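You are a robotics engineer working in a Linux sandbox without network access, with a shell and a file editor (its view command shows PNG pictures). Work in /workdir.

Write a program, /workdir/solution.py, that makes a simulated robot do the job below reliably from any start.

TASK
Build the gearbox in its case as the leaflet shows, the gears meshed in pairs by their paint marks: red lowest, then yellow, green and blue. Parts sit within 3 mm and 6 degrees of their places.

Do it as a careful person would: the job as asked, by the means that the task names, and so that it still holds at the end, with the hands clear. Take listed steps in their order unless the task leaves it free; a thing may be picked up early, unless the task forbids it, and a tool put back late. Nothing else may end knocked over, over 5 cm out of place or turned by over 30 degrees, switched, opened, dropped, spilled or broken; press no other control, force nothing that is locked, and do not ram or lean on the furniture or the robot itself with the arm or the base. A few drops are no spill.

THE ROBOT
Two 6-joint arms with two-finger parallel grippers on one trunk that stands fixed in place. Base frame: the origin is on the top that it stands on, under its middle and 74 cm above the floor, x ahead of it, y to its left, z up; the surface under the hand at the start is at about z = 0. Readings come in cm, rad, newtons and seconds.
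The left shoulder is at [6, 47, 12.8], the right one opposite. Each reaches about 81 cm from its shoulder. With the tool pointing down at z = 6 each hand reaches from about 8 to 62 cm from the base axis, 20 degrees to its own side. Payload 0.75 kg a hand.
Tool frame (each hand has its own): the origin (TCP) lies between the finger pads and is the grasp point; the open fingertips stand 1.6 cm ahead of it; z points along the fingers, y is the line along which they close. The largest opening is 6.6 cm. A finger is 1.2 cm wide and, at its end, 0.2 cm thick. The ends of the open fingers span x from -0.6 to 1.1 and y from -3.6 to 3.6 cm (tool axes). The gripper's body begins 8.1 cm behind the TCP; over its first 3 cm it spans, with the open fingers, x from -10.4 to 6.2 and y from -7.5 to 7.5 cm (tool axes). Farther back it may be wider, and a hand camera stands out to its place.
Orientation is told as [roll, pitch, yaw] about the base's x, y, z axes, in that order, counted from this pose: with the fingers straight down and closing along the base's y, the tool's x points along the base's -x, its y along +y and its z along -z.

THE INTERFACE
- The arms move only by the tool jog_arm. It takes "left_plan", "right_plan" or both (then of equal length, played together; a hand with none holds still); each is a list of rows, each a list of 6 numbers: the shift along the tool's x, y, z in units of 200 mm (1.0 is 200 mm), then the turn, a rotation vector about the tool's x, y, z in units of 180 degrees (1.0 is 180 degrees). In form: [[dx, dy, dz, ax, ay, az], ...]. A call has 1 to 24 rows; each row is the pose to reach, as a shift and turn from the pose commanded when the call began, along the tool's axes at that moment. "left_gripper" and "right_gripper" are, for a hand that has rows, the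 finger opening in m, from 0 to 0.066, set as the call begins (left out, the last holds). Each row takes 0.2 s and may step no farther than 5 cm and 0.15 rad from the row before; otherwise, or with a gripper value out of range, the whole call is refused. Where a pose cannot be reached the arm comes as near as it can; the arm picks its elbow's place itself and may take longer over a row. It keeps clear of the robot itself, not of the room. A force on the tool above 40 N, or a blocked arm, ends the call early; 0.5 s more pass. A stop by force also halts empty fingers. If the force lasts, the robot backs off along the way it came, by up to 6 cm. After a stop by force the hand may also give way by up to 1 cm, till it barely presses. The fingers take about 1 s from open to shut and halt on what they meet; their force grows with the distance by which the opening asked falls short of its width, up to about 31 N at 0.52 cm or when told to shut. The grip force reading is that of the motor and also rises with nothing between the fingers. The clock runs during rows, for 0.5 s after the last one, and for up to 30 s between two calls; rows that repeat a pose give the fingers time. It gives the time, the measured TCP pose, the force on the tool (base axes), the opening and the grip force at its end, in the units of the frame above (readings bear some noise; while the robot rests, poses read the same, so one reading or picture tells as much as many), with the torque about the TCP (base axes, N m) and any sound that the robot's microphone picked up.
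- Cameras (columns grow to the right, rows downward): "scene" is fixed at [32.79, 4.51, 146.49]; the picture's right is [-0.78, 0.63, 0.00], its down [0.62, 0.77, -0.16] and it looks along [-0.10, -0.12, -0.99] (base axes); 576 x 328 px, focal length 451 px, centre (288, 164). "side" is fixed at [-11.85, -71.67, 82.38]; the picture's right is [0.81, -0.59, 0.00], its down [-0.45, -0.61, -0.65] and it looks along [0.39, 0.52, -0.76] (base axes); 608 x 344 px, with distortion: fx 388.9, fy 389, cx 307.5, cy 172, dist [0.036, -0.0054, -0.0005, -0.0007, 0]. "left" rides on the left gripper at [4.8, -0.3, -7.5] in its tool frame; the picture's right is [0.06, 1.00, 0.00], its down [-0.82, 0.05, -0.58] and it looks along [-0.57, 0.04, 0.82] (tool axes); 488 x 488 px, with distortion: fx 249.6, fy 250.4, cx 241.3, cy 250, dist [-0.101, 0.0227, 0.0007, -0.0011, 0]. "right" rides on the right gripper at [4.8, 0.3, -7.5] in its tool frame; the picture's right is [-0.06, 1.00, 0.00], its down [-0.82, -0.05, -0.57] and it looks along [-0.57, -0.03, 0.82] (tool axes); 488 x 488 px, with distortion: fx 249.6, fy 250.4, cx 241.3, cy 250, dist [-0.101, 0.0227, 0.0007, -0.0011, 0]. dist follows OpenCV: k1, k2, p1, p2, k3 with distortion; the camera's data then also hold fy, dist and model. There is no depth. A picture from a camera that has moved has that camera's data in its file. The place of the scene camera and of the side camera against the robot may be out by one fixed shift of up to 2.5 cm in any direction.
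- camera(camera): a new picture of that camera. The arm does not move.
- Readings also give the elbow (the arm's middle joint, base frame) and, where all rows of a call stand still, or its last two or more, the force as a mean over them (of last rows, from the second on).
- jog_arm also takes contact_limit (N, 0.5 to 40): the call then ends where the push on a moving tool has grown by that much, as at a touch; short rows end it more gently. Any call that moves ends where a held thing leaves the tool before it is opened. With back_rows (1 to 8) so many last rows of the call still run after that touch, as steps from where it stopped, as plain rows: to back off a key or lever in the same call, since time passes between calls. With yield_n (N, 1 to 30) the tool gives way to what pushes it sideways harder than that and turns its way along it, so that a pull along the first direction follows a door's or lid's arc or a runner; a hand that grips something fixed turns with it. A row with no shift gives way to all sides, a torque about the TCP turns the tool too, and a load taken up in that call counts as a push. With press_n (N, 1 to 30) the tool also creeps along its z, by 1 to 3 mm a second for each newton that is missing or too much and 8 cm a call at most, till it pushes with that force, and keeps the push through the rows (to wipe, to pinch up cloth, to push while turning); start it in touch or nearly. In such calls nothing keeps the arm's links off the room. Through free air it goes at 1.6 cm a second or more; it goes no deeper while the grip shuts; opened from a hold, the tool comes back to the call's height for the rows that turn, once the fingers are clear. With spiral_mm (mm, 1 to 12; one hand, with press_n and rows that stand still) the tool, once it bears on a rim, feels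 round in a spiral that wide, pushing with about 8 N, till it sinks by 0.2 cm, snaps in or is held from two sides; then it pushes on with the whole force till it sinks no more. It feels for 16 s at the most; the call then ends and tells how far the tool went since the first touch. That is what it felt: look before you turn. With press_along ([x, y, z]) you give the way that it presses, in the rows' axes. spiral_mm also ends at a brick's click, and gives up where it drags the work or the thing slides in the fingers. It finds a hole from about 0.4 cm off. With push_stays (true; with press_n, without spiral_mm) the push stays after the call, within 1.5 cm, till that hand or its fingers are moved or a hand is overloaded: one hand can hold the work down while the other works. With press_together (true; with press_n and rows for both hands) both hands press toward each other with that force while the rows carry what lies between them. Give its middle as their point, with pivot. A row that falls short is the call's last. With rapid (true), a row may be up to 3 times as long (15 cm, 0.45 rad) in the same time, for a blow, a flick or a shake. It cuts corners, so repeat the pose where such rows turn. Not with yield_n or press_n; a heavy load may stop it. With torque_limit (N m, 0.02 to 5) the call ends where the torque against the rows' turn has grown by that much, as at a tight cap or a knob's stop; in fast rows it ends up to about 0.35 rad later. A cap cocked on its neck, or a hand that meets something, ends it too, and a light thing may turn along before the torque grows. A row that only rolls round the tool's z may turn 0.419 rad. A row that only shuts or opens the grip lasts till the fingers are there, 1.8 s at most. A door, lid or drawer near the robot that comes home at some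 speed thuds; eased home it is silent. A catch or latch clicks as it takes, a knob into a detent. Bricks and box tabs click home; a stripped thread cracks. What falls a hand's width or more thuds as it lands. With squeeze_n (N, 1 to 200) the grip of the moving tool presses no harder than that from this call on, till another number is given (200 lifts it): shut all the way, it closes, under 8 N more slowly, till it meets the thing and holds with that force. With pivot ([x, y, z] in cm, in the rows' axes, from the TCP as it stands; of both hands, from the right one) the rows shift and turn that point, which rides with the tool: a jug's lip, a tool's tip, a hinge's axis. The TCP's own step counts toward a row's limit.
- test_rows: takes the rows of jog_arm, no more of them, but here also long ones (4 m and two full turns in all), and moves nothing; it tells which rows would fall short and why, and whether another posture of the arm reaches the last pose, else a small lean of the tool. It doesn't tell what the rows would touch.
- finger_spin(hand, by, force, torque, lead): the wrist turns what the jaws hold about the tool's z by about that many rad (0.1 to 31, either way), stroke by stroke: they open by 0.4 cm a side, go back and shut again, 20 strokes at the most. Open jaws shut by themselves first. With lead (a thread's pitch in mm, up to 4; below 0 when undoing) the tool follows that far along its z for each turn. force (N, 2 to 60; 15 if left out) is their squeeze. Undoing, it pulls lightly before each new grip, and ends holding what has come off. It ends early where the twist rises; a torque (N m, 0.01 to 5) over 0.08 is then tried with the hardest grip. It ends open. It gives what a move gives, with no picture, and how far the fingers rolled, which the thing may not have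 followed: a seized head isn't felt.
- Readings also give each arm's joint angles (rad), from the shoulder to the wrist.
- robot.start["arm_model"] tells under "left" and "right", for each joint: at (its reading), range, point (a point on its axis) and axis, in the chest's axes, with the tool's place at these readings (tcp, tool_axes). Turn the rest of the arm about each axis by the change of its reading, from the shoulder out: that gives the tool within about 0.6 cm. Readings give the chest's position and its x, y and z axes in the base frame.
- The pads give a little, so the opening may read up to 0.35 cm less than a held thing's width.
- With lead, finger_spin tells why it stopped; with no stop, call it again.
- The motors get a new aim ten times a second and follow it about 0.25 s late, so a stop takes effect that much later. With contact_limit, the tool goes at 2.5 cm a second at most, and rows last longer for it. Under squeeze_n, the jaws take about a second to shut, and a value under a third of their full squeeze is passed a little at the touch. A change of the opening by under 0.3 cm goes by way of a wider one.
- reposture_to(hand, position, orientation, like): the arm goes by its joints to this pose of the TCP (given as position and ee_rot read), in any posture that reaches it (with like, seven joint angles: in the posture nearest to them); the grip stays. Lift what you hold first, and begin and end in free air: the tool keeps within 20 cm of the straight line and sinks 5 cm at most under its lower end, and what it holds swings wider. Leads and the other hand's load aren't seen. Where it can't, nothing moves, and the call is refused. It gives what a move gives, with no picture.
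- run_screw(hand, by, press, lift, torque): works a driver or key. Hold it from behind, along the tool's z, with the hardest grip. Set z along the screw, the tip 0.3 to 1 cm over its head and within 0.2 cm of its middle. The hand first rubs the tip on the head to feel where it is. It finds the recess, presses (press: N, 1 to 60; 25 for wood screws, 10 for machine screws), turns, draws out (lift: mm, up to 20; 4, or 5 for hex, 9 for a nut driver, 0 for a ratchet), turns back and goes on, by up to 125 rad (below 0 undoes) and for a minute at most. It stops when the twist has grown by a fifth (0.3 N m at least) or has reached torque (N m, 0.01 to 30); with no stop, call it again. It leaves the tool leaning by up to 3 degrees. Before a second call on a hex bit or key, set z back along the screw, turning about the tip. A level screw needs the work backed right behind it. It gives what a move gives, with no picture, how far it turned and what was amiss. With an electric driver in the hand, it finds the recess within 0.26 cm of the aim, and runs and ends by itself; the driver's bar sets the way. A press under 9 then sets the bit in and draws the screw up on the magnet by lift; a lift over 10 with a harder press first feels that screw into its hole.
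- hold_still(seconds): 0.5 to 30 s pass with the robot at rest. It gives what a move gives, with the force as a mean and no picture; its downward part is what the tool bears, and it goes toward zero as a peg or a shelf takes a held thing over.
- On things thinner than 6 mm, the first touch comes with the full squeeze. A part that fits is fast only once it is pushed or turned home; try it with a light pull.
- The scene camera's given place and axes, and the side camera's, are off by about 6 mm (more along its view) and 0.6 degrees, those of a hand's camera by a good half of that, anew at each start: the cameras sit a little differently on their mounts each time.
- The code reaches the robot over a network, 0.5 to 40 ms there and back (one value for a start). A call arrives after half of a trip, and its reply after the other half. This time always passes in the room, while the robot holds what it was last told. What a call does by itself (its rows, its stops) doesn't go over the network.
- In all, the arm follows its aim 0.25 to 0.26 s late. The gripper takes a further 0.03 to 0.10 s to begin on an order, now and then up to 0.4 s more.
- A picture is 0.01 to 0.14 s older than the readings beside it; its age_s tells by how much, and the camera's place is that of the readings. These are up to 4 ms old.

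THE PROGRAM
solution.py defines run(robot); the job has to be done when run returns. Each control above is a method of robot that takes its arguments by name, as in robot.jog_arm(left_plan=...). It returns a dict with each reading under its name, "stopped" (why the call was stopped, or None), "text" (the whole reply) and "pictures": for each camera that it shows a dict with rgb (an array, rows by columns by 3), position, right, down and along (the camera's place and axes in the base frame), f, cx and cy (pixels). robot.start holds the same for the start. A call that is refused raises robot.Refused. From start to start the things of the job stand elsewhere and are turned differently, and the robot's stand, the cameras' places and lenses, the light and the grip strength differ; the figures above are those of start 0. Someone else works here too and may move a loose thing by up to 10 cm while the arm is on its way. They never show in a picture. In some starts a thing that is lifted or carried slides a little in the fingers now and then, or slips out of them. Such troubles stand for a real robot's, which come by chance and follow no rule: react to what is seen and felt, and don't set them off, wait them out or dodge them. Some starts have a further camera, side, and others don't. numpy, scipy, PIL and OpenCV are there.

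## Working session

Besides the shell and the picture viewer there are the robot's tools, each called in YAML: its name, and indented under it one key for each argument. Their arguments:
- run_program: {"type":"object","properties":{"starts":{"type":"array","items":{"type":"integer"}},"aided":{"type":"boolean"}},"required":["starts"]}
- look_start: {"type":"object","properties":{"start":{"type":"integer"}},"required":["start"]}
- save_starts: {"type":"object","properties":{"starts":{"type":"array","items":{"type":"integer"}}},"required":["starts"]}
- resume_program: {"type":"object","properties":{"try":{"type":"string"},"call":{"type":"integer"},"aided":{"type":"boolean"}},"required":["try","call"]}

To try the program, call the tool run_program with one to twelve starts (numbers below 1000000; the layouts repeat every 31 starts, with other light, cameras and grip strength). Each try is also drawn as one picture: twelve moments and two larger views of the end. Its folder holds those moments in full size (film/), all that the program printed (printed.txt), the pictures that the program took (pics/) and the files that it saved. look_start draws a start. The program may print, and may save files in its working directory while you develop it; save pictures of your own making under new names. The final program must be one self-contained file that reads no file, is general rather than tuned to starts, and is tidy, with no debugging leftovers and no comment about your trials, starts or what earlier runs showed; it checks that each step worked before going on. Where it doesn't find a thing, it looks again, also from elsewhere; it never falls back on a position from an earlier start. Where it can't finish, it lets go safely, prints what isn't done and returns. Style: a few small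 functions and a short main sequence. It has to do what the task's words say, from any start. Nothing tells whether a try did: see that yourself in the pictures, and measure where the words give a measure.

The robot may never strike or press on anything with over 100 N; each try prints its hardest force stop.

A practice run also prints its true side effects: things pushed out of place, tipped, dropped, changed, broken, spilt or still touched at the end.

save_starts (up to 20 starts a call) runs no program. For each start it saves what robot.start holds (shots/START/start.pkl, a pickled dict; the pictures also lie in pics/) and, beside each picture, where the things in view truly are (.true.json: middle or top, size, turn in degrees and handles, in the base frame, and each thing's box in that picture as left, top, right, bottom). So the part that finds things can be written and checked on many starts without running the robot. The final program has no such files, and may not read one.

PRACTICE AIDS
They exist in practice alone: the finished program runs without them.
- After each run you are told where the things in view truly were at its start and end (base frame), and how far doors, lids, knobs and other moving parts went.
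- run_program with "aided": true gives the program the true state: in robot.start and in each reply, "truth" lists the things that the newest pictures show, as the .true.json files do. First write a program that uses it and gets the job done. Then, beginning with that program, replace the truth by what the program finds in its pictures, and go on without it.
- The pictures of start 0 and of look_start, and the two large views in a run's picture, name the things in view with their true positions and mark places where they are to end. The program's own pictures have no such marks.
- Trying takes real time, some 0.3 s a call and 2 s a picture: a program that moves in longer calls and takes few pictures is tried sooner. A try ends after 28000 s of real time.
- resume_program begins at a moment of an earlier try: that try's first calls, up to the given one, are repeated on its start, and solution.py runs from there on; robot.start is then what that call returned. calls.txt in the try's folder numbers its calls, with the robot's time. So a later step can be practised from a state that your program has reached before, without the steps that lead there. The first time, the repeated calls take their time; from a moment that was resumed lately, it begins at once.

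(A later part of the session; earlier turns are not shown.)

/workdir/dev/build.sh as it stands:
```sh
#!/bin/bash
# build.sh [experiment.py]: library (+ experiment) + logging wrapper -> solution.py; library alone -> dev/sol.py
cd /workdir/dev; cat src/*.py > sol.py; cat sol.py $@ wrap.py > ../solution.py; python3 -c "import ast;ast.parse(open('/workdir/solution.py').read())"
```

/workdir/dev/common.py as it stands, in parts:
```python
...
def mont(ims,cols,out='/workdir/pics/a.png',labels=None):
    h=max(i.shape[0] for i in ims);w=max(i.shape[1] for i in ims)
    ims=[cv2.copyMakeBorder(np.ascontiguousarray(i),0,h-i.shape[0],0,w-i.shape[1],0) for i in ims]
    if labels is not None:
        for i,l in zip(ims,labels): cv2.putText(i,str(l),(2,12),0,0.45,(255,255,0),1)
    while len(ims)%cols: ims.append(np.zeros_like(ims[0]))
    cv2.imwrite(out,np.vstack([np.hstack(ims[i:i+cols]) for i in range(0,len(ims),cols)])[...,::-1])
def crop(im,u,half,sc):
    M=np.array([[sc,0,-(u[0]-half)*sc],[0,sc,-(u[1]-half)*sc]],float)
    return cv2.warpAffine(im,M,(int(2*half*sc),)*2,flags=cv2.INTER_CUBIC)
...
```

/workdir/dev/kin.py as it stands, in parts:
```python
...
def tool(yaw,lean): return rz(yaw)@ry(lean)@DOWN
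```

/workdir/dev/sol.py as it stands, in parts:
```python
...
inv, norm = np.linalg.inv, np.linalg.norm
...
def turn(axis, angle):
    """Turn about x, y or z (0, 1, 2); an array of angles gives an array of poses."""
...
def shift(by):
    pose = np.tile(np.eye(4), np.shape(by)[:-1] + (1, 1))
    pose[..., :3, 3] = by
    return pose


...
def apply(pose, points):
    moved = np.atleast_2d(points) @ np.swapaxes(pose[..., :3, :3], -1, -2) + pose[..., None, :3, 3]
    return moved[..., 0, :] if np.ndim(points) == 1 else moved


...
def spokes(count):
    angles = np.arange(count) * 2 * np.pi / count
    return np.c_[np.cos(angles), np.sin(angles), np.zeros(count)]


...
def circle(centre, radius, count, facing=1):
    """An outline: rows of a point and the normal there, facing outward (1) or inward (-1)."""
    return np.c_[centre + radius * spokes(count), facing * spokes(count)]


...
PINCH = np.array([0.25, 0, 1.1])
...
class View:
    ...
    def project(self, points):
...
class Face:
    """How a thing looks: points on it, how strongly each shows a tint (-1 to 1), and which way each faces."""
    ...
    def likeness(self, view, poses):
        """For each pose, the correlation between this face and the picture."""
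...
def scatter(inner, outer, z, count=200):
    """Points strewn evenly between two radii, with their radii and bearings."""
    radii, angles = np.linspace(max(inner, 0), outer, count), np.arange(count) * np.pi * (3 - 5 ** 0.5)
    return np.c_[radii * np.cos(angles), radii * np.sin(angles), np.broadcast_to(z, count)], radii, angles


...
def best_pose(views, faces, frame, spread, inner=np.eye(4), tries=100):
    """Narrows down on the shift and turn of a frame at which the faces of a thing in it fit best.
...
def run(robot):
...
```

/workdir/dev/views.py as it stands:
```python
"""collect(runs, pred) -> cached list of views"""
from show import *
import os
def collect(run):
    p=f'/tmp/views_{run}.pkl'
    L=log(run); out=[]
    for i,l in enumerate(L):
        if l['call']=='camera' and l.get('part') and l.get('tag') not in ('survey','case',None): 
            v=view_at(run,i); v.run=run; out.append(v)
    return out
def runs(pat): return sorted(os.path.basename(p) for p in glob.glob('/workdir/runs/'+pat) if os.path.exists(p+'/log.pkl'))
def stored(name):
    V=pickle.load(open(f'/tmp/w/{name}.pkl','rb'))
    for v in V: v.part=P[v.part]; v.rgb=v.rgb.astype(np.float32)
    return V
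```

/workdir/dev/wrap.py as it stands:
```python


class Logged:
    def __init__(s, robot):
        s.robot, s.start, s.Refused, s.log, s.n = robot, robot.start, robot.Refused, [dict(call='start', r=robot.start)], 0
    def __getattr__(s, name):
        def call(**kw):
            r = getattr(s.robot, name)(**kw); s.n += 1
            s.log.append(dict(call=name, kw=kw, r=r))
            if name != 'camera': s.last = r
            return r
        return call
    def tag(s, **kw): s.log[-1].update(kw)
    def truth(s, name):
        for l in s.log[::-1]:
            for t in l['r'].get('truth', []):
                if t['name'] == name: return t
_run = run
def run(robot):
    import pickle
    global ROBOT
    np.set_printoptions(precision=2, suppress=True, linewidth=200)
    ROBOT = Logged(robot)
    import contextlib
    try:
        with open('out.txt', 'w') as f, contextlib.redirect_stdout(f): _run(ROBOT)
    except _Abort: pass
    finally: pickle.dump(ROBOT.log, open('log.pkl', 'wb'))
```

View /workdir/pics/a.png

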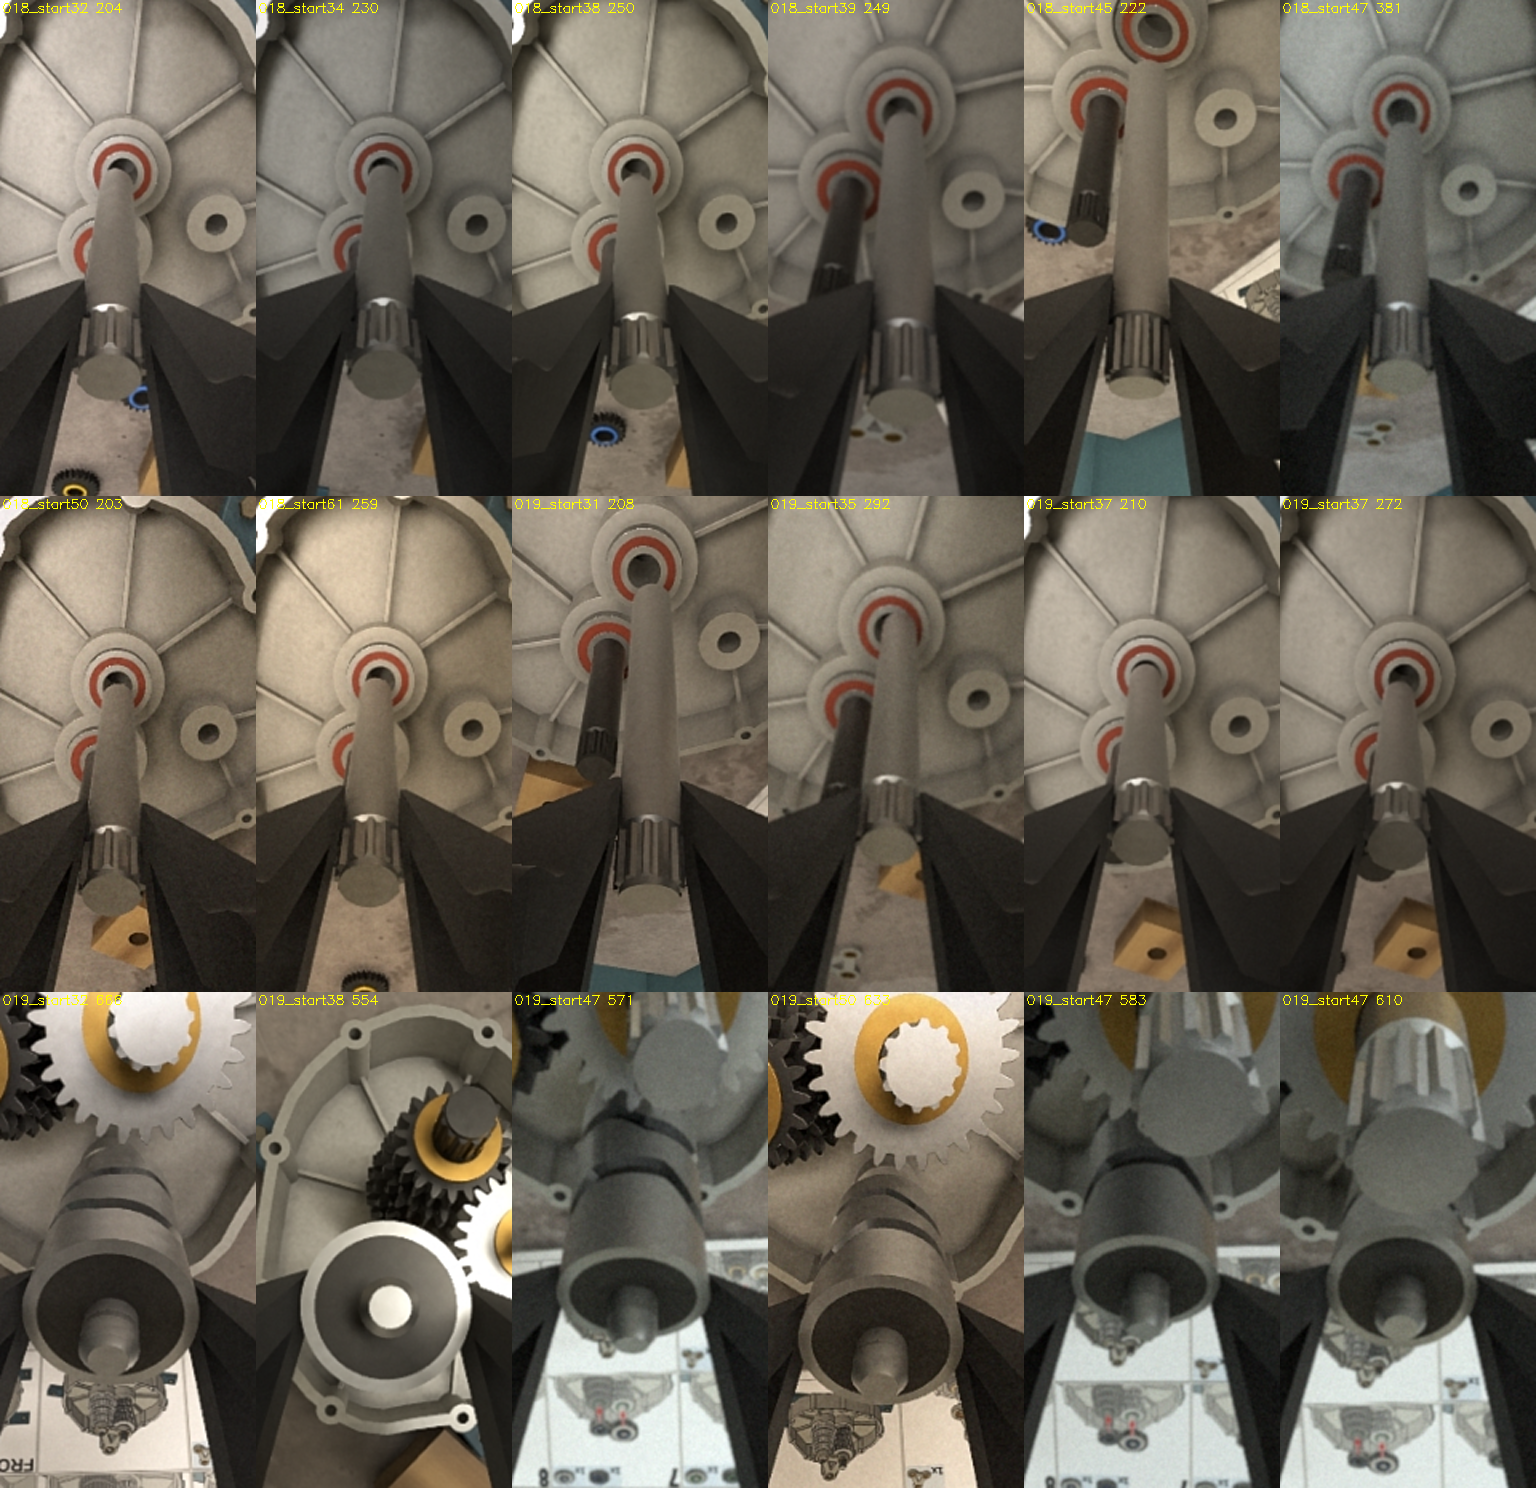

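```bash
cd /workdir/dev; ./build.sh spy.py; cat > x1.py <<'E'
from views import *
from sol import *
V=stored('tall')
W=[v for v in V if v.tag in('fit','closed') and 'shaft' in v.part.name and v.truth[v.part.name]['tilt']<40]
def foot(r,tint):
    pts,radii,ang=scatter(r-0.35,r+0.35,0.3,300)
    return Face(tint,pts,np.clip(12*(r-radii),-1,1)*(1 if tint=='plain' else -1),1.0,normals=9*pts*[1,1,0])
ims=[];lab=[]
for v in W:
    if v.tag!='fit': continue
    p=v.part; t=v.truth[p.name]
    frame=v.tool@shift(PINCH)@v.arm.held@shift(-v.arm.held[:3,3]@v.arm.held[:3,:3])
    # frame: origin at pinch, y = tool y, z = part axis
    ax=v.arm.held[:3,2]; frame=v.tool@shift(PINCH)@turn(1,np.arctan2(ax[0],ax[2]))
    pose=v.tool@v.arm.held
    s1,p1=best_pose([v],p.faces,frame@shift(-0.7*Z),[0,0.1,1.5,0,0,0],inv(frame)@pose)
    f=foot(p.radius,sys.argv[1])
    s2,p2=best_pose([v],p.faces+[f],frame,[0,0.0,0.6,0.01,0.1,0],inv(frame)@p1,tries=200)
    mid=lambda q: apply(q,p.height/2*Z)-t['centre']
    R_=v.tool[:3,:3]; hx=R_[:,0]*[1,1,0]; hx/=norm(hx); hy=np.cross(Z,hx); Q=np.c_[hx,hy,Z]
    print(v.run,v.i,p.name[:3],'%.2f %.2f %.2f'%(s1,s2,f.likeness(v,p2[None])[0]),np.round(mid(pose)@Q,2),np.round(mid(p1)@Q,2),np.round(mid(p2)@Q,2),'tilt %.1f'%np.degrees(np.arccos(p2[2,2])),t['tilt'],'dfoot',np.round((p2-pose)[:3,3]@Q,2))
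    u=v.project(p2[:3,3]); im=crop(v.raw,u,28,3)
    for q,c in ((p2,(0,255,0)),):
        for w in (v.project(apply(q,p.radius*spokes(16)+0.3*Z))-u+28)*3: cv2.circle(im,tuple(np.round(w).astype(int).tolist()),1,c,-1)
    ims.append(im); lab.append(f'{v.run[1:3]}_{v.run[9:]} {v.i}')
mont(ims,9,labels=lab)
E
python3 x1.py plain
```

```text
018_start32 175 out 0.58 0.45 0.30 [ 0.17 -0.66 -0.04] [ 0.17 -0.67 -0.03] [ 0.23 -0.63 -0.07] tilt 2.6 1 dfoot [ 0.16  0.09 -0.02]
018_start32 204 inp 0.52 0.40 0.31 [0.47 0.58 0.03] [0.47 0.54 0.24] [0.35 0.47 0.31] tilt 0.7 1 dfoot [-0.32 -0.21  0.28]
018_start34 169 out 0.62 0.50 0.37 [-0.54  0.43 -0.12] [-0.53  0.51 -0.15] [-0.28  0.51 -0.17] tilt 5.4 1 dfoot [ 0.67  0.1  -0.03]
018_start34 183 out 0.52 0.50 0.35 [-0.7   0.39 -0.1 ] [-0.7   0.43 -0.13] [-0.38  0.45 -0.15] tilt 4.1 1 dfoot [ 0.83  0.09 -0.03]
018_start34 197 out 0.55 0.49 0.33 [-0.7   0.42 -0.  ] [-0.7   0.5  -0.04] [-0.43  0.52 -0.05] tilt 3.3 1 dfoot [ 0.71  0.14 -0.04]
018_start34 230 inp 0.59 0.46 0.36 [-0.25 -0.35  0.06] [-0.25 -0.48 -0.01] [-0.33 -0.43  0.02] tilt 1.7 1 dfoot [-0.19 -0.01 -0.04]
018_start38 172 out 0.54 0.34 0.05 [ 0.79 -0.03  0.25] [ 0.79 -0.14  0.36] [ 1.21 -0.17  0.21] tilt 8.6 2 dfoot [ 1.13 -0.19  0.02]
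018_start38 187 out 0.57 0.34 0.11 [0.89 0.01 0.15] [0.89 0.13 0.22] [0.94 0.15 0.19] tilt 0.4 2 dfoot [0.15 0.16 0.04]
018_start38 199 out 0.58 0.43 0.29 [ 0.88 -0.04  0.13] [0.88 0.08 0.21] [0.96 0.02 0.17] tilt 1.0 3 dfoot [ 0.22 -0.04  0.04]
018_start38 210 out 0.55 0.47 0.34 [ 0.82 -0.02  0.06] [0.82 0.07 0.2 ] [1.06 0.04 0.06] tilt 3.0 2 dfoot [ 0.67 -0.01  0.01]
018_start38 221 out 0.53 0.43 0.29 [ 0.74 -0.02  0.1 ] [0.74 0.06 0.29] [0.98 0.09 0.19] tilt 3.0 0 dfoot [0.65 0.19 0.1 ]
018_start38 250 inp 0.52 0.46 0.43 [-0.07  0.26 -0.02] [-0.07  0.22  0.02] [-0.15  0.27  0.08] tilt 0.9 0 dfoot [-0.2   0.09  0.11]
018_start39 168 out 0.57 0.42 0.23 [0.82 0.12 0.1 ] [0.82 0.11 0.12] [1.02 0.14 0.07] tilt 4.6 1 dfoot [ 0.54  0.07 -0.02]
018_start39 178 out 0.60 0.46 0.31 [ 0.96  0.13 -0.01] [0.96 0.11 0.  ] [ 1.04  0.06 -0.07] tilt 1.1 3 dfoot [ 0.22 -0.14 -0.06]
018_start39 189 out 0.61 0.48 0.34 [0.83 0.12 0.03] [0.83 0.1  0.07] [1.   0.05 0.02] tilt 2.0 2 dfoot [ 0.45 -0.15 -0.01]
018_start39 203 out 0.57 0.47 0.29 [ 0.82  0.06 -0.04] [0.82 0.01 0.01] [ 1.14 -0.04 -0.08] tilt 3.8 2 dfoot [ 0.87 -0.18 -0.03]
018_start39 213 out 0.58 0.48 0.34 [ 0.79  0.15 -0.04] [0.79 0.17 0.04] [ 1.    0.13 -0.02] tilt 2.3 2 dfoot [ 0.56 -0.09  0.02]
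018_start39 249 inp 0.55 0.51 0.47 [-0.16  0.56  0.05] [-0.16  0.5   0.12] [-0.21  0.54  0.15] tilt 1.0 1 dfoot [-0.13  0.03  0.09]
018_start45 186 out 0.50 0.43 0.37 [-0.33  0.25 -0.09] [-0.33  0.2  -0.1 ] [-0.3   0.25 -0.13] tilt 1.7 1 dfoot [ 0.08  0.09 -0.04]
018_start45 222 inp 0.64 0.48 0.35 [-0.03 -0.34 -0.06] [-0.03 -0.45 -0.  ] [-0.09 -0.4   0.01] tilt 1.2 1 dfoot [-0.15  0.02  0.07]
018_start47 352 out 0.54 0.42 0.25 [0.25 0.49 0.1 ] [0.25 0.41 0.13] [0.48 0.43 0.04] tilt 4.5 1 dfoot [ 0.6  -0.02 -0.05]
018_start47 381 inp 0.57 0.49 0.42 [-0.43 -0.08  0.08] [-0.43 -0.17  0.07] [-0.48 -0.11  0.09] tilt 1.3 1 dfoot [-0.15  0.07  0.01]
018_start50 171 out 0.56 0.45 0.31 [-0.75  0.27  0.02] [-0.75  0.27  0.03] [-0.54  0.27 -0.11] tilt 3.7 0 dfoot [ 0.58  0.01 -0.11]
018_start50 203 inp 0.54 0.45 0.37 [ 0.58 -0.64  0.05] [ 0.58 -0.59  0.06] [ 0.55 -0.59  0.08] tilt 0.8 1 dfoot [-0.07  0.04  0.03]
018_start61 169 out 0.51 0.43 0.35 [ 0.67 -0.21  0.34] [ 0.66 -0.1   0.43] [ 0.74 -0.08  0.34] tilt 2.5 1 dfoot [0.2  0.17 0.01]
018_start61 182 out 0.50 0.40 0.32 [ 0.72 -0.11  0.26] [ 0.72 -0.    0.21] [0.59 0.02 0.31] tilt 2.9 1 dfoot [-0.36  0.17  0.06]
018_start61 194 out 0.48 0.39 0.35 [ 0.8  -0.23  0.25] [ 0.8  -0.13  0.17] [ 0.62 -0.1   0.43] tilt 4.1 4 dfoot [-0.52  0.18  0.2 ]
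018_start61 206 out 0.52 0.38 0.23 [ 0.75 -0.26  0.18] [ 0.75 -0.17  0.2 ] [ 0.88 -0.2   0.13] tilt 1.9 2 dfoot [ 0.35  0.01 -0.05]
018_start61 216 out 0.53 0.43 0.34 [ 0.76 -0.2   0.21] [ 0.76 -0.1   0.25] [ 0.65 -0.09  0.36] tilt 2.6 2 dfoot [-0.29  0.13  0.16]
018_start61 227 out 0.53 0.44 0.36 [ 0.73 -0.2   0.19] [ 0.74 -0.1   0.31] [ 0.63 -0.1   0.31] tilt 2.7 2 dfoot [-0.3   0.09  0.12]
018_start61 259 inp 0.56 0.46 0.36 [-0.14  0.38  0.11] [-0.13  0.43 -0.04] [-0.19  0.43 -0.01] tilt 0.9 1 dfoot [-0.13  0.04 -0.13]
019_start31 177 out 0.49 0.46 0.43 [0.12 0.17 0.03] [0.12 0.05 0.1 ] [0.1  0.09 0.08] tilt 0.5 1 dfoot [-0.05 -0.01  0.05]
019_start31 208 inp 0.59 0.46 0.34 [-0.42  0.17 -0.16] [-0.42  0.07 -0.08] [-0.35  0.11 -0.11] tilt 0.9 1 dfoot [ 0.18 -0.    0.05]
019_start32 174 out 0.60 0.49 0.34 [ 0.11 -0.69 -0.02] [ 0.11 -0.59 -0.05] [ 0.23 -0.58 -0.1 ] tilt 3.5 1 dfoot [ 0.34  0.12 -0.07]
019_start32 207 inp 0.53 0.44 0.36 [0.44 0.47 0.03] [0.44 0.54 0.08] [0.4  0.58 0.15] tilt 1.0 1 dfoot [-0.1   0.18  0.13]
019_start33 175 out 0.58 0.43 0.33 [0.2  0.11 0.06] [0.2  0.1  0.05] [0.08 0.11 0.15] tilt 2.5 1 dfoot [-0.31  0.02  0.09]
019_start33 188 out 0.59 0.43 0.25 [0.35 0.04 0.07] [0.35 0.04 0.06] [0.42 0.   0.02] tilt 0.6 3 dfoot [ 0.18 -0.11 -0.05]
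019_start33 201 out 0.62 0.46 0.29 [ 0.37  0.05 -0.01] [ 0.37  0.06 -0.03] [ 0.57  0.03 -0.1 ] tilt 2.1 5 dfoot [ 0.54 -0.09 -0.09]
019_start33 212 out 0.58 0.33 0.07 [ 0.75  0.03 -0.12] [ 0.75 -0.01 -0.33] [ 0.62  0.01 -0.27] tilt 3.1 10 dfoot [-0.34 -0.   -0.14]
019_start34 171 out 0.62 0.49 0.35 [-0.54  0.44 -0.09] [-0.54  0.53 -0.11] [-0.4   0.51 -0.12] tilt 3.4 1 dfoot [ 0.37  0.04 -0.03]
019_start34 205 inp 0.58 0.48 0.39 [-0.21 -0.45 -0.04] [-0.21 -0.56 -0.11] [-0.28 -0.5  -0.03] tilt 1.3 1 dfoot [-0.19  0.04  0.01]
019_start35 260 out 0.49 0.42 0.35 [-0.27 -0.25 -0.06] [-0.27 -0.2  -0.04] [-0.23 -0.18 -0.07] tilt 1.4 1 dfoot [ 0.12  0.09 -0.02]
019_start35 292 inp 0.51 0.43 0.35 [ 0.41 -0.1   1.57] [ 0.46 -0.1  -0.02] [ 0.4  -0.05 -0.  ] tilt 1.4 0 dfoot [-0.08  0.09 -1.58]
019_start35 307 inp 0.53 0.36 0.25 [0.69 0.01 1.3 ] [ 0.74 -0.02  0.01] [ 1.27 -0.1   0.06] tilt 7.7 2 dfoot [ 1.23 -0.2  -1.19]
019_start35 319 inp 0.47 0.43 0.39 [ 0.64 -0.08  1.45] [0.59 0.03 0.07] [0.37 0.09 0.08] tilt 4.4 4 dfoot [-0.53  0.25 -1.36]
019_start35 331 inp 0.48 0.39 0.33 [ 0.46 -0.15  1.3 ] [ 0.43 -0.07  0.05] [0.3  0.01 0.1 ] tilt 2.7 2 dfoot [-0.31  0.25 -1.2 ]
019_start35 343 inp 0.52 0.39 0.30 [ 0.65 -0.08  0.97] [ 0.64 -0.08 -0.05] [ 0.27 -0.04  0.05] tilt 4.9 4 dfoot [-0.87  0.08 -0.9 ]
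019_start35 355 inp 0.54 0.48 0.46 [0.65 0.06 0.75] [ 0.64  0.07 -0.07] [ 0.28  0.05 -0.02] tilt 4.7 4 dfoot [-0.85 -0.02 -0.75]
019_start37 168 out 0.57 0.40 0.23 [ 0.22 -0.08  0.01] [ 0.22 -0.18  0.04] [ 0.34 -0.13 -0.  ] tilt 3.4 1 dfoot [ 0.31  0.04 -0.  ]
019_start37 181 out 0.57 0.48 0.34 [ 0.19 -0.14 -0.06] [ 0.19 -0.23  0.08] [ 0.39 -0.22 -0.05] tilt 1.8 2 dfoot [ 0.53 -0.08  0.01]
019_start37 210 inp 0.53 0.40 0.29 [0.07 0.16 1.2 ] [ 0.09  0.07 -0.2 ] [-0.01  0.12 -0.2 ] tilt 1.1 1 dfoot [-0.2   0.01 -1.4 ]
019_start37 225 inp 0.53 0.47 0.44 [0.01 0.22 1.2 ] [ 0.    0.12 -0.14] [ 0.06  0.06 -0.16] tilt 1.2 1 dfoot [ 0.12 -0.24 -1.36]
019_start37 241 inp 0.52 0.48 0.43 [-0.12  0.17  1.17] [-0.14  0.09 -0.11] [ 0.1   0.02 -0.13] tilt 1.7 0 dfoot [ 0.52 -0.24 -1.31]
019_start37 252 inp 0.51 0.44 0.39 [0.07 0.23 1.11] [ 0.05  0.11 -0.21] [-0.07  0.15 -0.16] tilt 2.3 3 dfoot [-0.28 -0.03 -1.26]
019_start37 262 inp 0.54 0.41 0.33 [0.38 0.18 0.99] [ 0.36  0.03 -0.27] [ 0.01 -0.04 -0.15] tilt 5.1 5 dfoot [-0.81 -0.33 -1.11]
019_start37 272 inp 0.54 0.43 0.36 [0.44 0.13 0.99] [ 0.42  0.05 -0.31] [-0.02  0.1  -0.18] tilt 5.6 6 dfoot [-1.    0.03 -1.14]
019_start38 174 out 0.55 0.42 0.24 [0.75 0.12 0.17] [0.74 0.25 0.32] [0.9  0.25 0.23] tilt 3.8 1 dfoot [0.42 0.12 0.07]
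019_start38 205 inp 0.57 0.49 0.46 [-0.07  0.25  0.02] [-0.06  0.23 -0.03] [-0.18  0.25  0.08] tilt 1.1 1 dfoot [-0.29  0.04  0.05]
019_start39 178 out 0.56 0.45 0.26 [0.76 0.19 0.11] [0.76 0.2  0.13] [1.08 0.16 0.03] tilt 6.1 1 dfoot [ 0.84 -0.11 -0.04]
019_start39 189 out 0.59 0.45 0.31 [0.89 0.19 0.  ] [ 0.89  0.19 -0.  ] [ 0.93  0.14 -0.01] tilt 0.6 2 dfoot [ 0.11 -0.13 -0.02]
019_start39 200 out 0.59 0.47 0.32 [ 0.86  0.14 -0.  ] [0.86 0.15 0.01] [ 0.96  0.13 -0.02] tilt 0.6 2 dfoot [ 0.27 -0.04 -0.02]
019_start39 212 out 0.59 0.51 0.38 [0.86 0.17 0.01] [0.86 0.18 0.02] [ 1.07  0.16 -0.05] tilt 2.2 3 dfoot [ 0.56 -0.05 -0.05]
019_start39 226 out 0.62 0.49 0.33 [ 0.95  0.26 -0.05] [ 0.95  0.26 -0.05] [ 1.1   0.31 -0.08] tilt 2.1 3 dfoot [ 0.41  0.13 -0.02]
019_start39 238 out 0.60 0.45 0.30 [ 0.91  0.18 -0.01] [0.91 0.24 0.03] [0.94 0.25 0.01] tilt 0.5 3 dfoot [0.09 0.09 0.02]
019_start47 172 out 0.51 0.40 0.23 [0.49 0.54 0.09] [0.49 0.49 0.15] [0.68 0.55 0.07] tilt 4.4 1 dfoot [ 0.5   0.12 -0.  ]
019_start47 210 inp 0.55 0.50 0.45 [-0.24  0.14  0.03] [-0.24 -0.    0.1 ] [-0.31  0.02  0.15] tilt 0.8 1 dfoot [-0.17 -0.08  0.12]
019_start50 180 out 0.54 0.44 0.32 [-0.63  0.3  -0.  ] [-0.63  0.25  0.01] [-0.5   0.29 -0.04] tilt 2.4 0 dfoot [ 0.34  0.05 -0.04]
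019_start50 215 inp 0.56 0.43 0.30 [ 0.6  -0.54  0.07] [ 0.6  -0.44  0.1 ] [ 0.56 -0.44  0.12] tilt 0.9 1 dfoot [-0.09  0.1   0.04]
019_start61 175 out 0.52 0.44 0.34 [ 0.56 -0.12  0.17] [0.56 0.02 0.28] [0.73 0.02 0.1 ] tilt 3.7 1 dfoot [ 0.47  0.14 -0.06]
019_start61 209 inp 0.56 0.45 0.33 [-0.17  0.39  0.15] [-0.17  0.35 -0.01] [-0.18  0.35  0.  ] tilt 0.8 1 dfoot [-0.04 -0.04 -0.15]
```

View /workdir/pics/a.png

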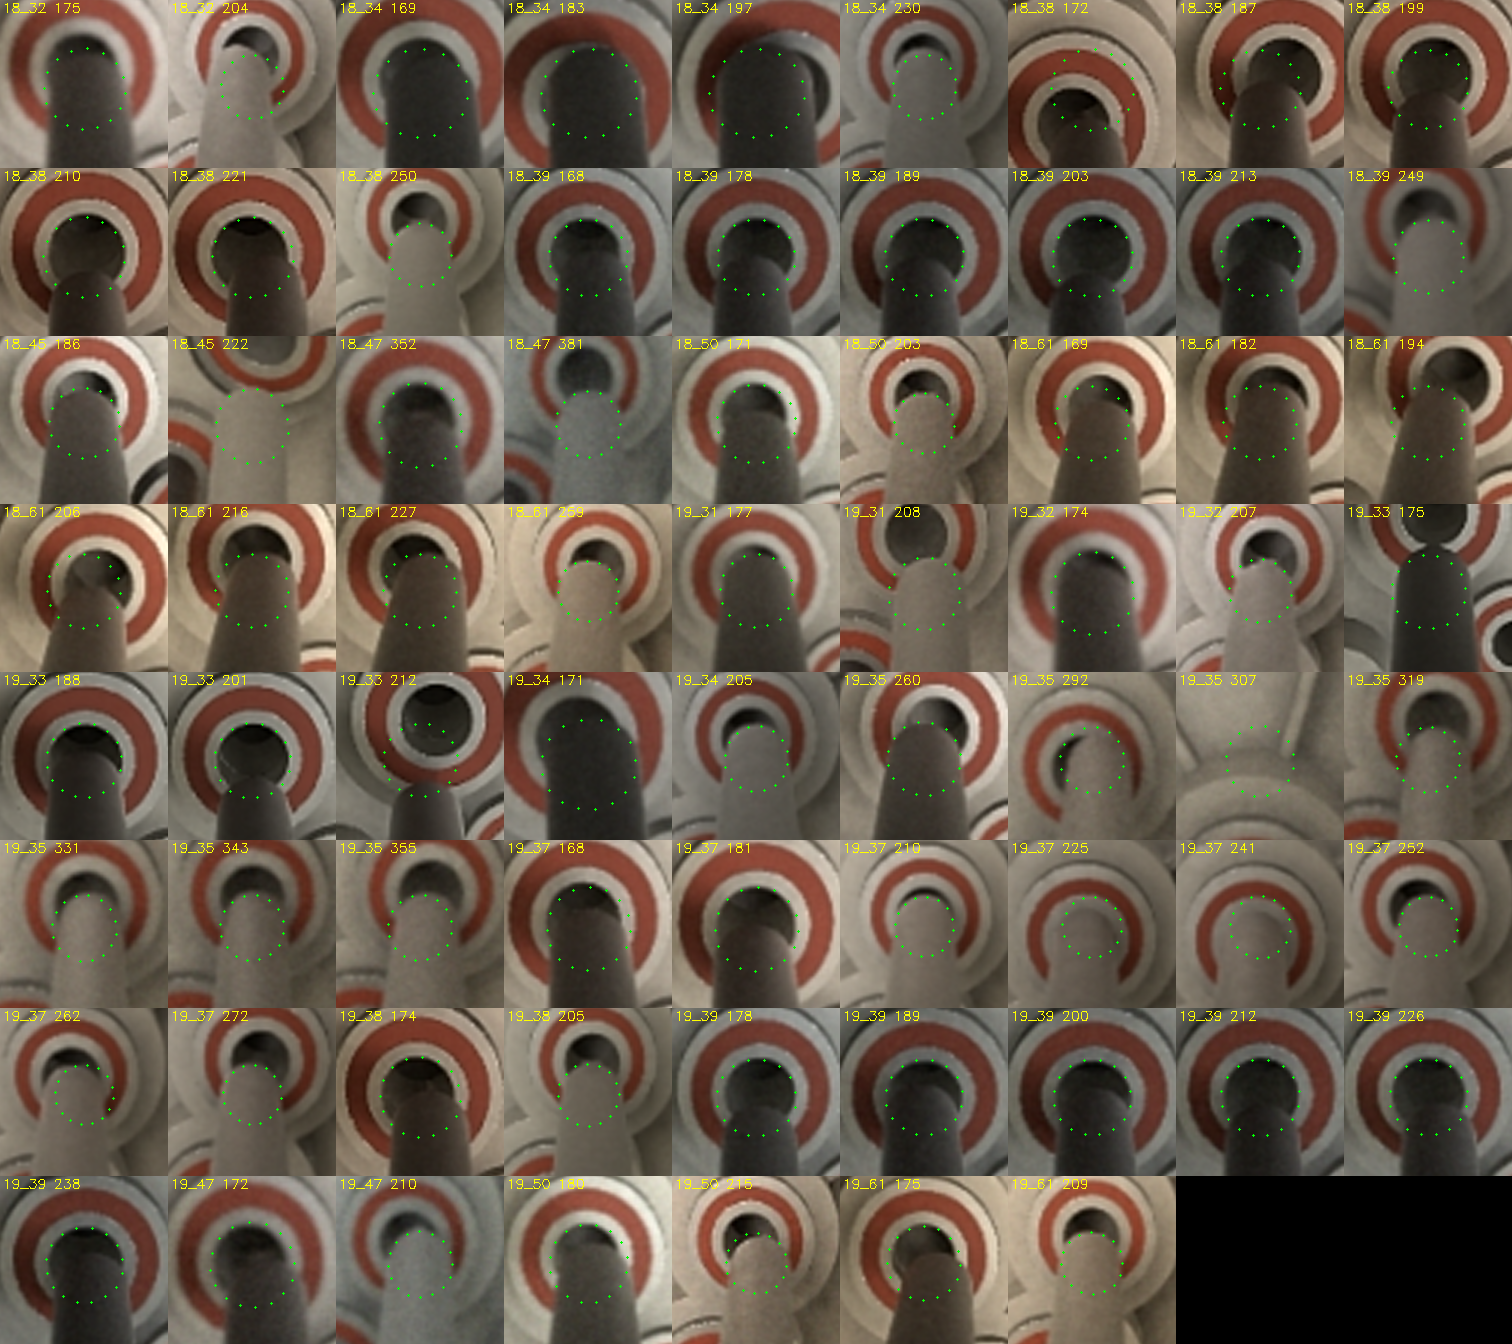

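```bash
cd /workdir/dev; cat > x2.py <<'E'
from views import *
from sol import *
V=stored('tall')
W=[v for v in V if 'drum' in v.part.name and v.truth[v.part.name]['tilt']<40]
r,z,m=map(float,sys.argv[1:4])
pts,radii,_=scatter(r-m,r+m,z,300)
F=Face('light',pts,np.clip(13*(radii-r),-1,1))
ims=[];lab=[]
for v in W:
    p=v.part; t=v.truth[p.name]
    pose=v.tool@v.arm.held if v.tag!='hover' else v.state['places'][p.name]
    mark=apply(pose,8.6*Z)
    sight = inv(v.tool)[:3, :3] @ (mark - v.pose[:3, 3])
    frame = shift(mark - v.tool[:3, 3]) @ v.tool @ turn(1, np.arctan2(sight[0], sight[2]))
    s1,p1=best_pose([v],p.faces,frame,[1.5,0.5,1.2,0,0,0],inv(frame)@pose,tries=200)
    frame=shift(apply(p1,8.6*Z)-mark)@frame
    s2,p2=best_pose([v],[F],frame,[.2,.2,0.8,0,0,0],inv(frame)@p1,tries=200)
    s3,p3=best_pose([v],[F],frame,[.15,.15,0.5,0,0.3,0],inv(frame)@p2,tries=200)
    mid=lambda q: apply(q,p.height/2*Z)-t['centre']
    R_=v.tool[:3,:3]; hx=R_[:,0]*[1,1,0]; hx/=norm(hx); hy=np.cross(Z,hx); Q=np.c_[hx,hy,Z]
    print(v.run[-2:],v.i,v.tag[:3],'%.2f %.2f %.2f'%(s1,s2,s3),np.round(mid(pose)@Q,2),np.round(mid(p1)@Q,2),np.round(mid(p2)@Q,2),np.round(mid(p3)@Q,2),'tilt %.1f'%np.degrees(p3[:3,2]@hx),t['tilt'])
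    u=v.project(apply(p3,z*Z)); im=crop(v.raw,u,70,1.6)
    for w in (v.project(apply(p3,r*spokes(24)+z*Z))-u+70)*1.6: cv2.circle(im,tuple(np.round(w).astype(int).tolist()),1,(0,255,0),-1)
    ims.append(im); lab.append(f'{v.run[1:3]}_{v.run[9:]} {v.i}')
mont(ims,7,labels=lab)
E
python3 x2.py 1.55 8.6 0.2
```

```text
32 653 hov 0.82 0.97 0.97 [0.38 0.41 0.  ] [0.58 0.34 0.45] [0.67 0.34 0.58] [0.65 0.34 0.57] tilt 0.3 0
32 657 hov 0.81 0.96 0.96 [0.36 0.34 0.  ] [0.63 0.34 0.5 ] [0.69 0.33 0.57] [0.68 0.33 0.57] tilt 0.2 0
32 660 hov 0.73 0.88 0.89 [0.35 0.31 0.  ] [0.63 0.32 0.43] [0.74 0.34 0.55] [0.67 0.34 0.52] tilt 0.9 0Traceback (most recent call last):
  File "/workdir/dev/x2.py", line 11, in <module>
    pose=v.tool@v.arm.held if v.tag!='hover' else v.state['places'][p.name]
                                                  ~~~~~~~~~~~~~~~~~^^^^^^^^
KeyError: 'selector drum'
```

View /workdir/pics/a.png

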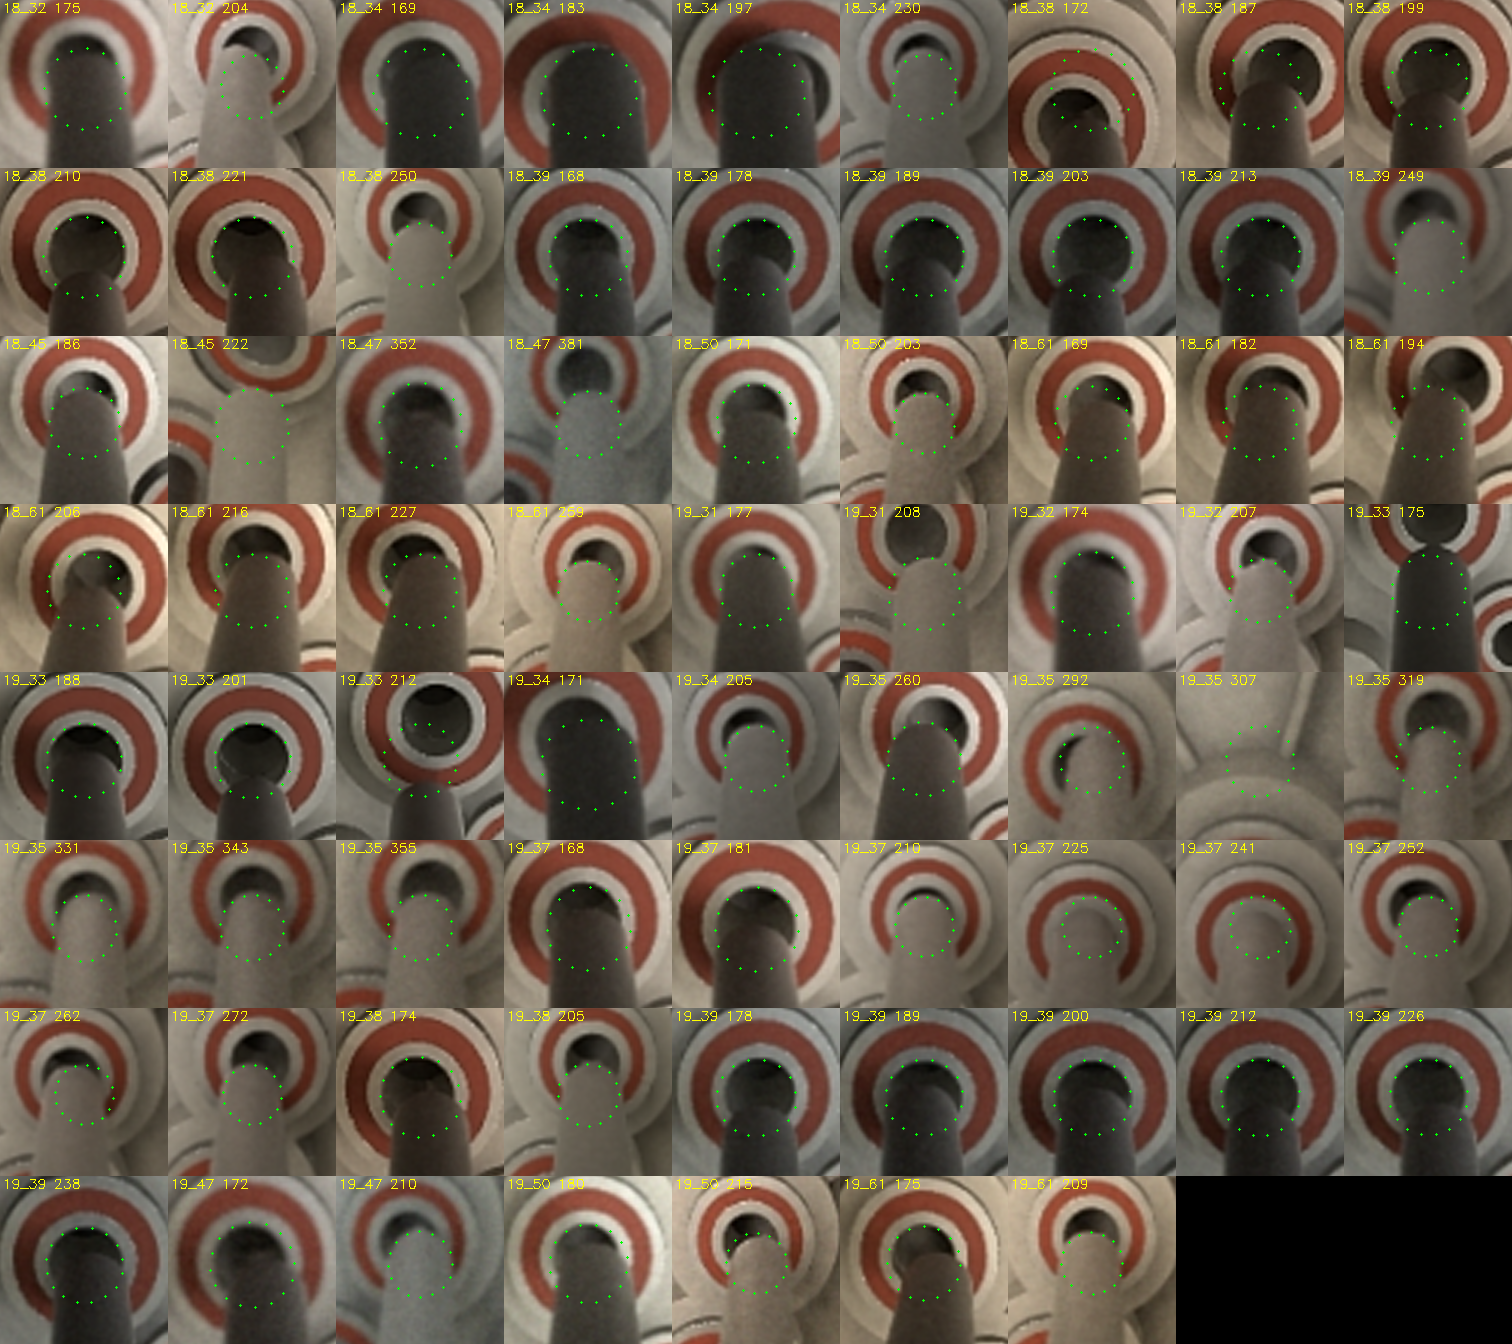

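```bash
cd /workdir/dev; sed -i "s/if v.tag!='hover' else/if p.name not in v.state['places'] or v.tag!='hover' else/" x2.py; python3 x2.py 1.65 8.6 0.2
```

```text
32 653 hov 0.82 0.97 0.97 [0.38 0.41 0.  ] [0.58 0.34 0.45] [ 0.34  0.35 -0.22] [ 0.33  0.35 -0.22] tilt 0.1 0
32 657 hov 0.81 0.96 0.96 [0.36 0.34 0.  ] [0.63 0.34 0.5 ] [ 0.38  0.34 -0.09] [ 0.32  0.34 -0.13] tilt 0.7 0
32 660 hov 0.73 0.89 0.89 [0.35 0.31 0.  ] [0.63 0.32 0.43] [0.43 0.34 0.11] [0.39 0.34 0.09] tilt 0.5 0
32 662 hov 0.67 0.73 0.74 [ 0.3   0.29 -0.01] [0.54 0.33 0.33] [0.39 0.35 0.07] [ 0.02  0.35 -0.11] tilt 4.2 0
32 666 fit 0.61 0.73 0.74 [ 0.31 -0.12 -0.09] [ 0.62 -0.1   0.35] [ 0.39 -0.06 -0.03] [-0.11 -0.07 -0.27] tilt 5.2 1
32 678 aft 0.63 0.89 0.89 [ 0.94 -0.15  0.51] [ 0.73 -0.08  0.48] [ 0.46 -0.05  0.05] [ 0.38 -0.05  0.01] tilt 0.5 0
38 541 hov 0.69 0.80 0.80 [-0.09 -0.08  0.  ] [-0.19 -0.06  0.24] [-0.22 -0.08 -0.17] [ 0.31 -0.08 -0.05] tilt -9.3 0
38 545 hov 0.67 0.72 0.72 [-0.18 -0.09  0.  ] [-0.14 -0.06  0.17] [-0.18 -0.07 -0.13] [-0.08 -0.07 -0.13] tilt -1.8 0
38 548 hov 0.64 0.66 0.66 [-0.14 -0.08  0.  ] [-0.18 -0.07  0.32] [-0.21 -0.06  0.08] [-0.24 -0.06  0.08] tilt 0.6 0
38 550 hov 0.63 0.58 0.58 [-0.1   0.02 -0.02] [-0.09 -0.11  0.03] [-0.19 -0.03  0.09] [-0.49 -0.05  0.25] tilt 5.6 1
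38 554 fit 0.68 0.74 0.74 [ 0.28  0.07 -0.2 ] [ 0.19 -0.02  0.08] [ 0.18  0.09 -0.15] [-0.04  0.09 -0.09] tilt 4.1 0
38 566 aft 0.77 0.86 0.86 [0.41 0.04 0.32] [0.21 0.1  0.15] [ 0.24  0.14 -0.08] [ 0.15  0.14 -0.07] tilt 1.7 0
47 557 hov 0.73 0.86 0.86 [-0.83 -0.04  0.  ] [-0.43  0.18  0.71] [-1.04  0.21 -0.17] [-1.31  0.22 -0.26] tilt 2.9 0
47 560 hov 0.70 0.84 0.85 [-1.    0.21  0.  ] [-0.43  0.2   0.68] [-1.02  0.2  -0.08] [-1.13  0.2  -0.14] tilt 0.9 0
47 566 hov 0.65 0.73 0.74 [-0.99  0.19  0.  ] [-0.63  0.21  0.17] [-1.06  0.22 -0.1 ] [-0.92  0.22 -0.05] tilt -0.9 0
47 568 hov 0.59 0.65 0.65 [-0.81  0.22  0.04] [-0.81  0.17  0.18] [-1.25  0.18 -0.1 ] [-1.26  0.18 -0.11] tilt 0.1 1
47 571 fit 0.54 0.76 0.76 [-0.2   0.47  0.79] [-0.01  0.39  0.43] [-0.45  0.44  0.07] [-0.61  0.45  0.02] tilt 0.3 1
47 583 fit 0.55 0.78 0.79 [-0.17  0.47  1.26] [-0.54  0.4   0.09] [-0.64  0.47 -0.01] [-0.49  0.47  0.06] tilt -0.3 1
47 595 fit 0.51 0.68 0.76 [0.21 0.53 1.11] [0.61 0.5  0.61] [0.39 0.5  0.41] [-0.49  0.51  0.05] tilt 6.3 7
47 610 fit 0.40 0.32 0.69 [0.85 0.5  0.84] [1.48 0.45 0.72] [1.6  0.37 0.55] [0.14 0.49 0.3 ] tilt 12.8 17
47 623 fit 0.41 0.41 0.50 [0.84 0.52 0.85] [1.51 0.48 0.68] [2.37 0.31 1.3 ] [1.48 0.39 0.89] tilt 5.2 18
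47 635 fit 0.40 0.38 0.47 [1.02 0.49 0.73] [1.92 0.43 0.88] [2.85 0.53 1.4 ] [1.93 0.35 0.95] tilt 5.5 20
50 617 hov 0.78 0.96 0.96 [ 0.05 -0.9   0.  ] [ 0.28 -0.84  0.42] [-0.08 -0.81 -0.4 ] [-0.17 -0.81 -0.44] tilt 1.1 0
50 622 hov 0.78 0.95 0.95 [ 0.04 -0.83  0.  ] [ 0.25 -0.84  0.44] [-0.06 -0.83 -0.26] [-0.15 -0.83 -0.32] tilt 1.1 0
50 628 hov 0.75 0.84 0.84 [ 0.01 -0.87  0.  ] [ 0.41 -0.88  0.64] [-0.02 -0.82 -0.06] [-0.07 -0.82 -0.09] tilt 0.6 0
50 630 hov 0.71 0.69 0.71 [-0.14 -0.75 -0.03] [ 0.38 -0.76  0.58] [-0.03 -0.71 -0.08] [-0.38 -0.74 -0.26] tilt 3.4 0
50 633 fit 0.60 0.67 0.69 [-0.79 -0.69  0.1 ] [-0.37 -0.65  0.43] [-0.64 -0.69  0.07] [-0.98 -0.67 -0.12] tilt 2.8 0
50 644 aft 0.57 0.83 0.83 [-0.31 -0.75  0.48] [-0.31 -0.66  0.55] [-0.68 -0.62  0.04] [-0.71 -0.62  0.03] tilt 0.6 0
```

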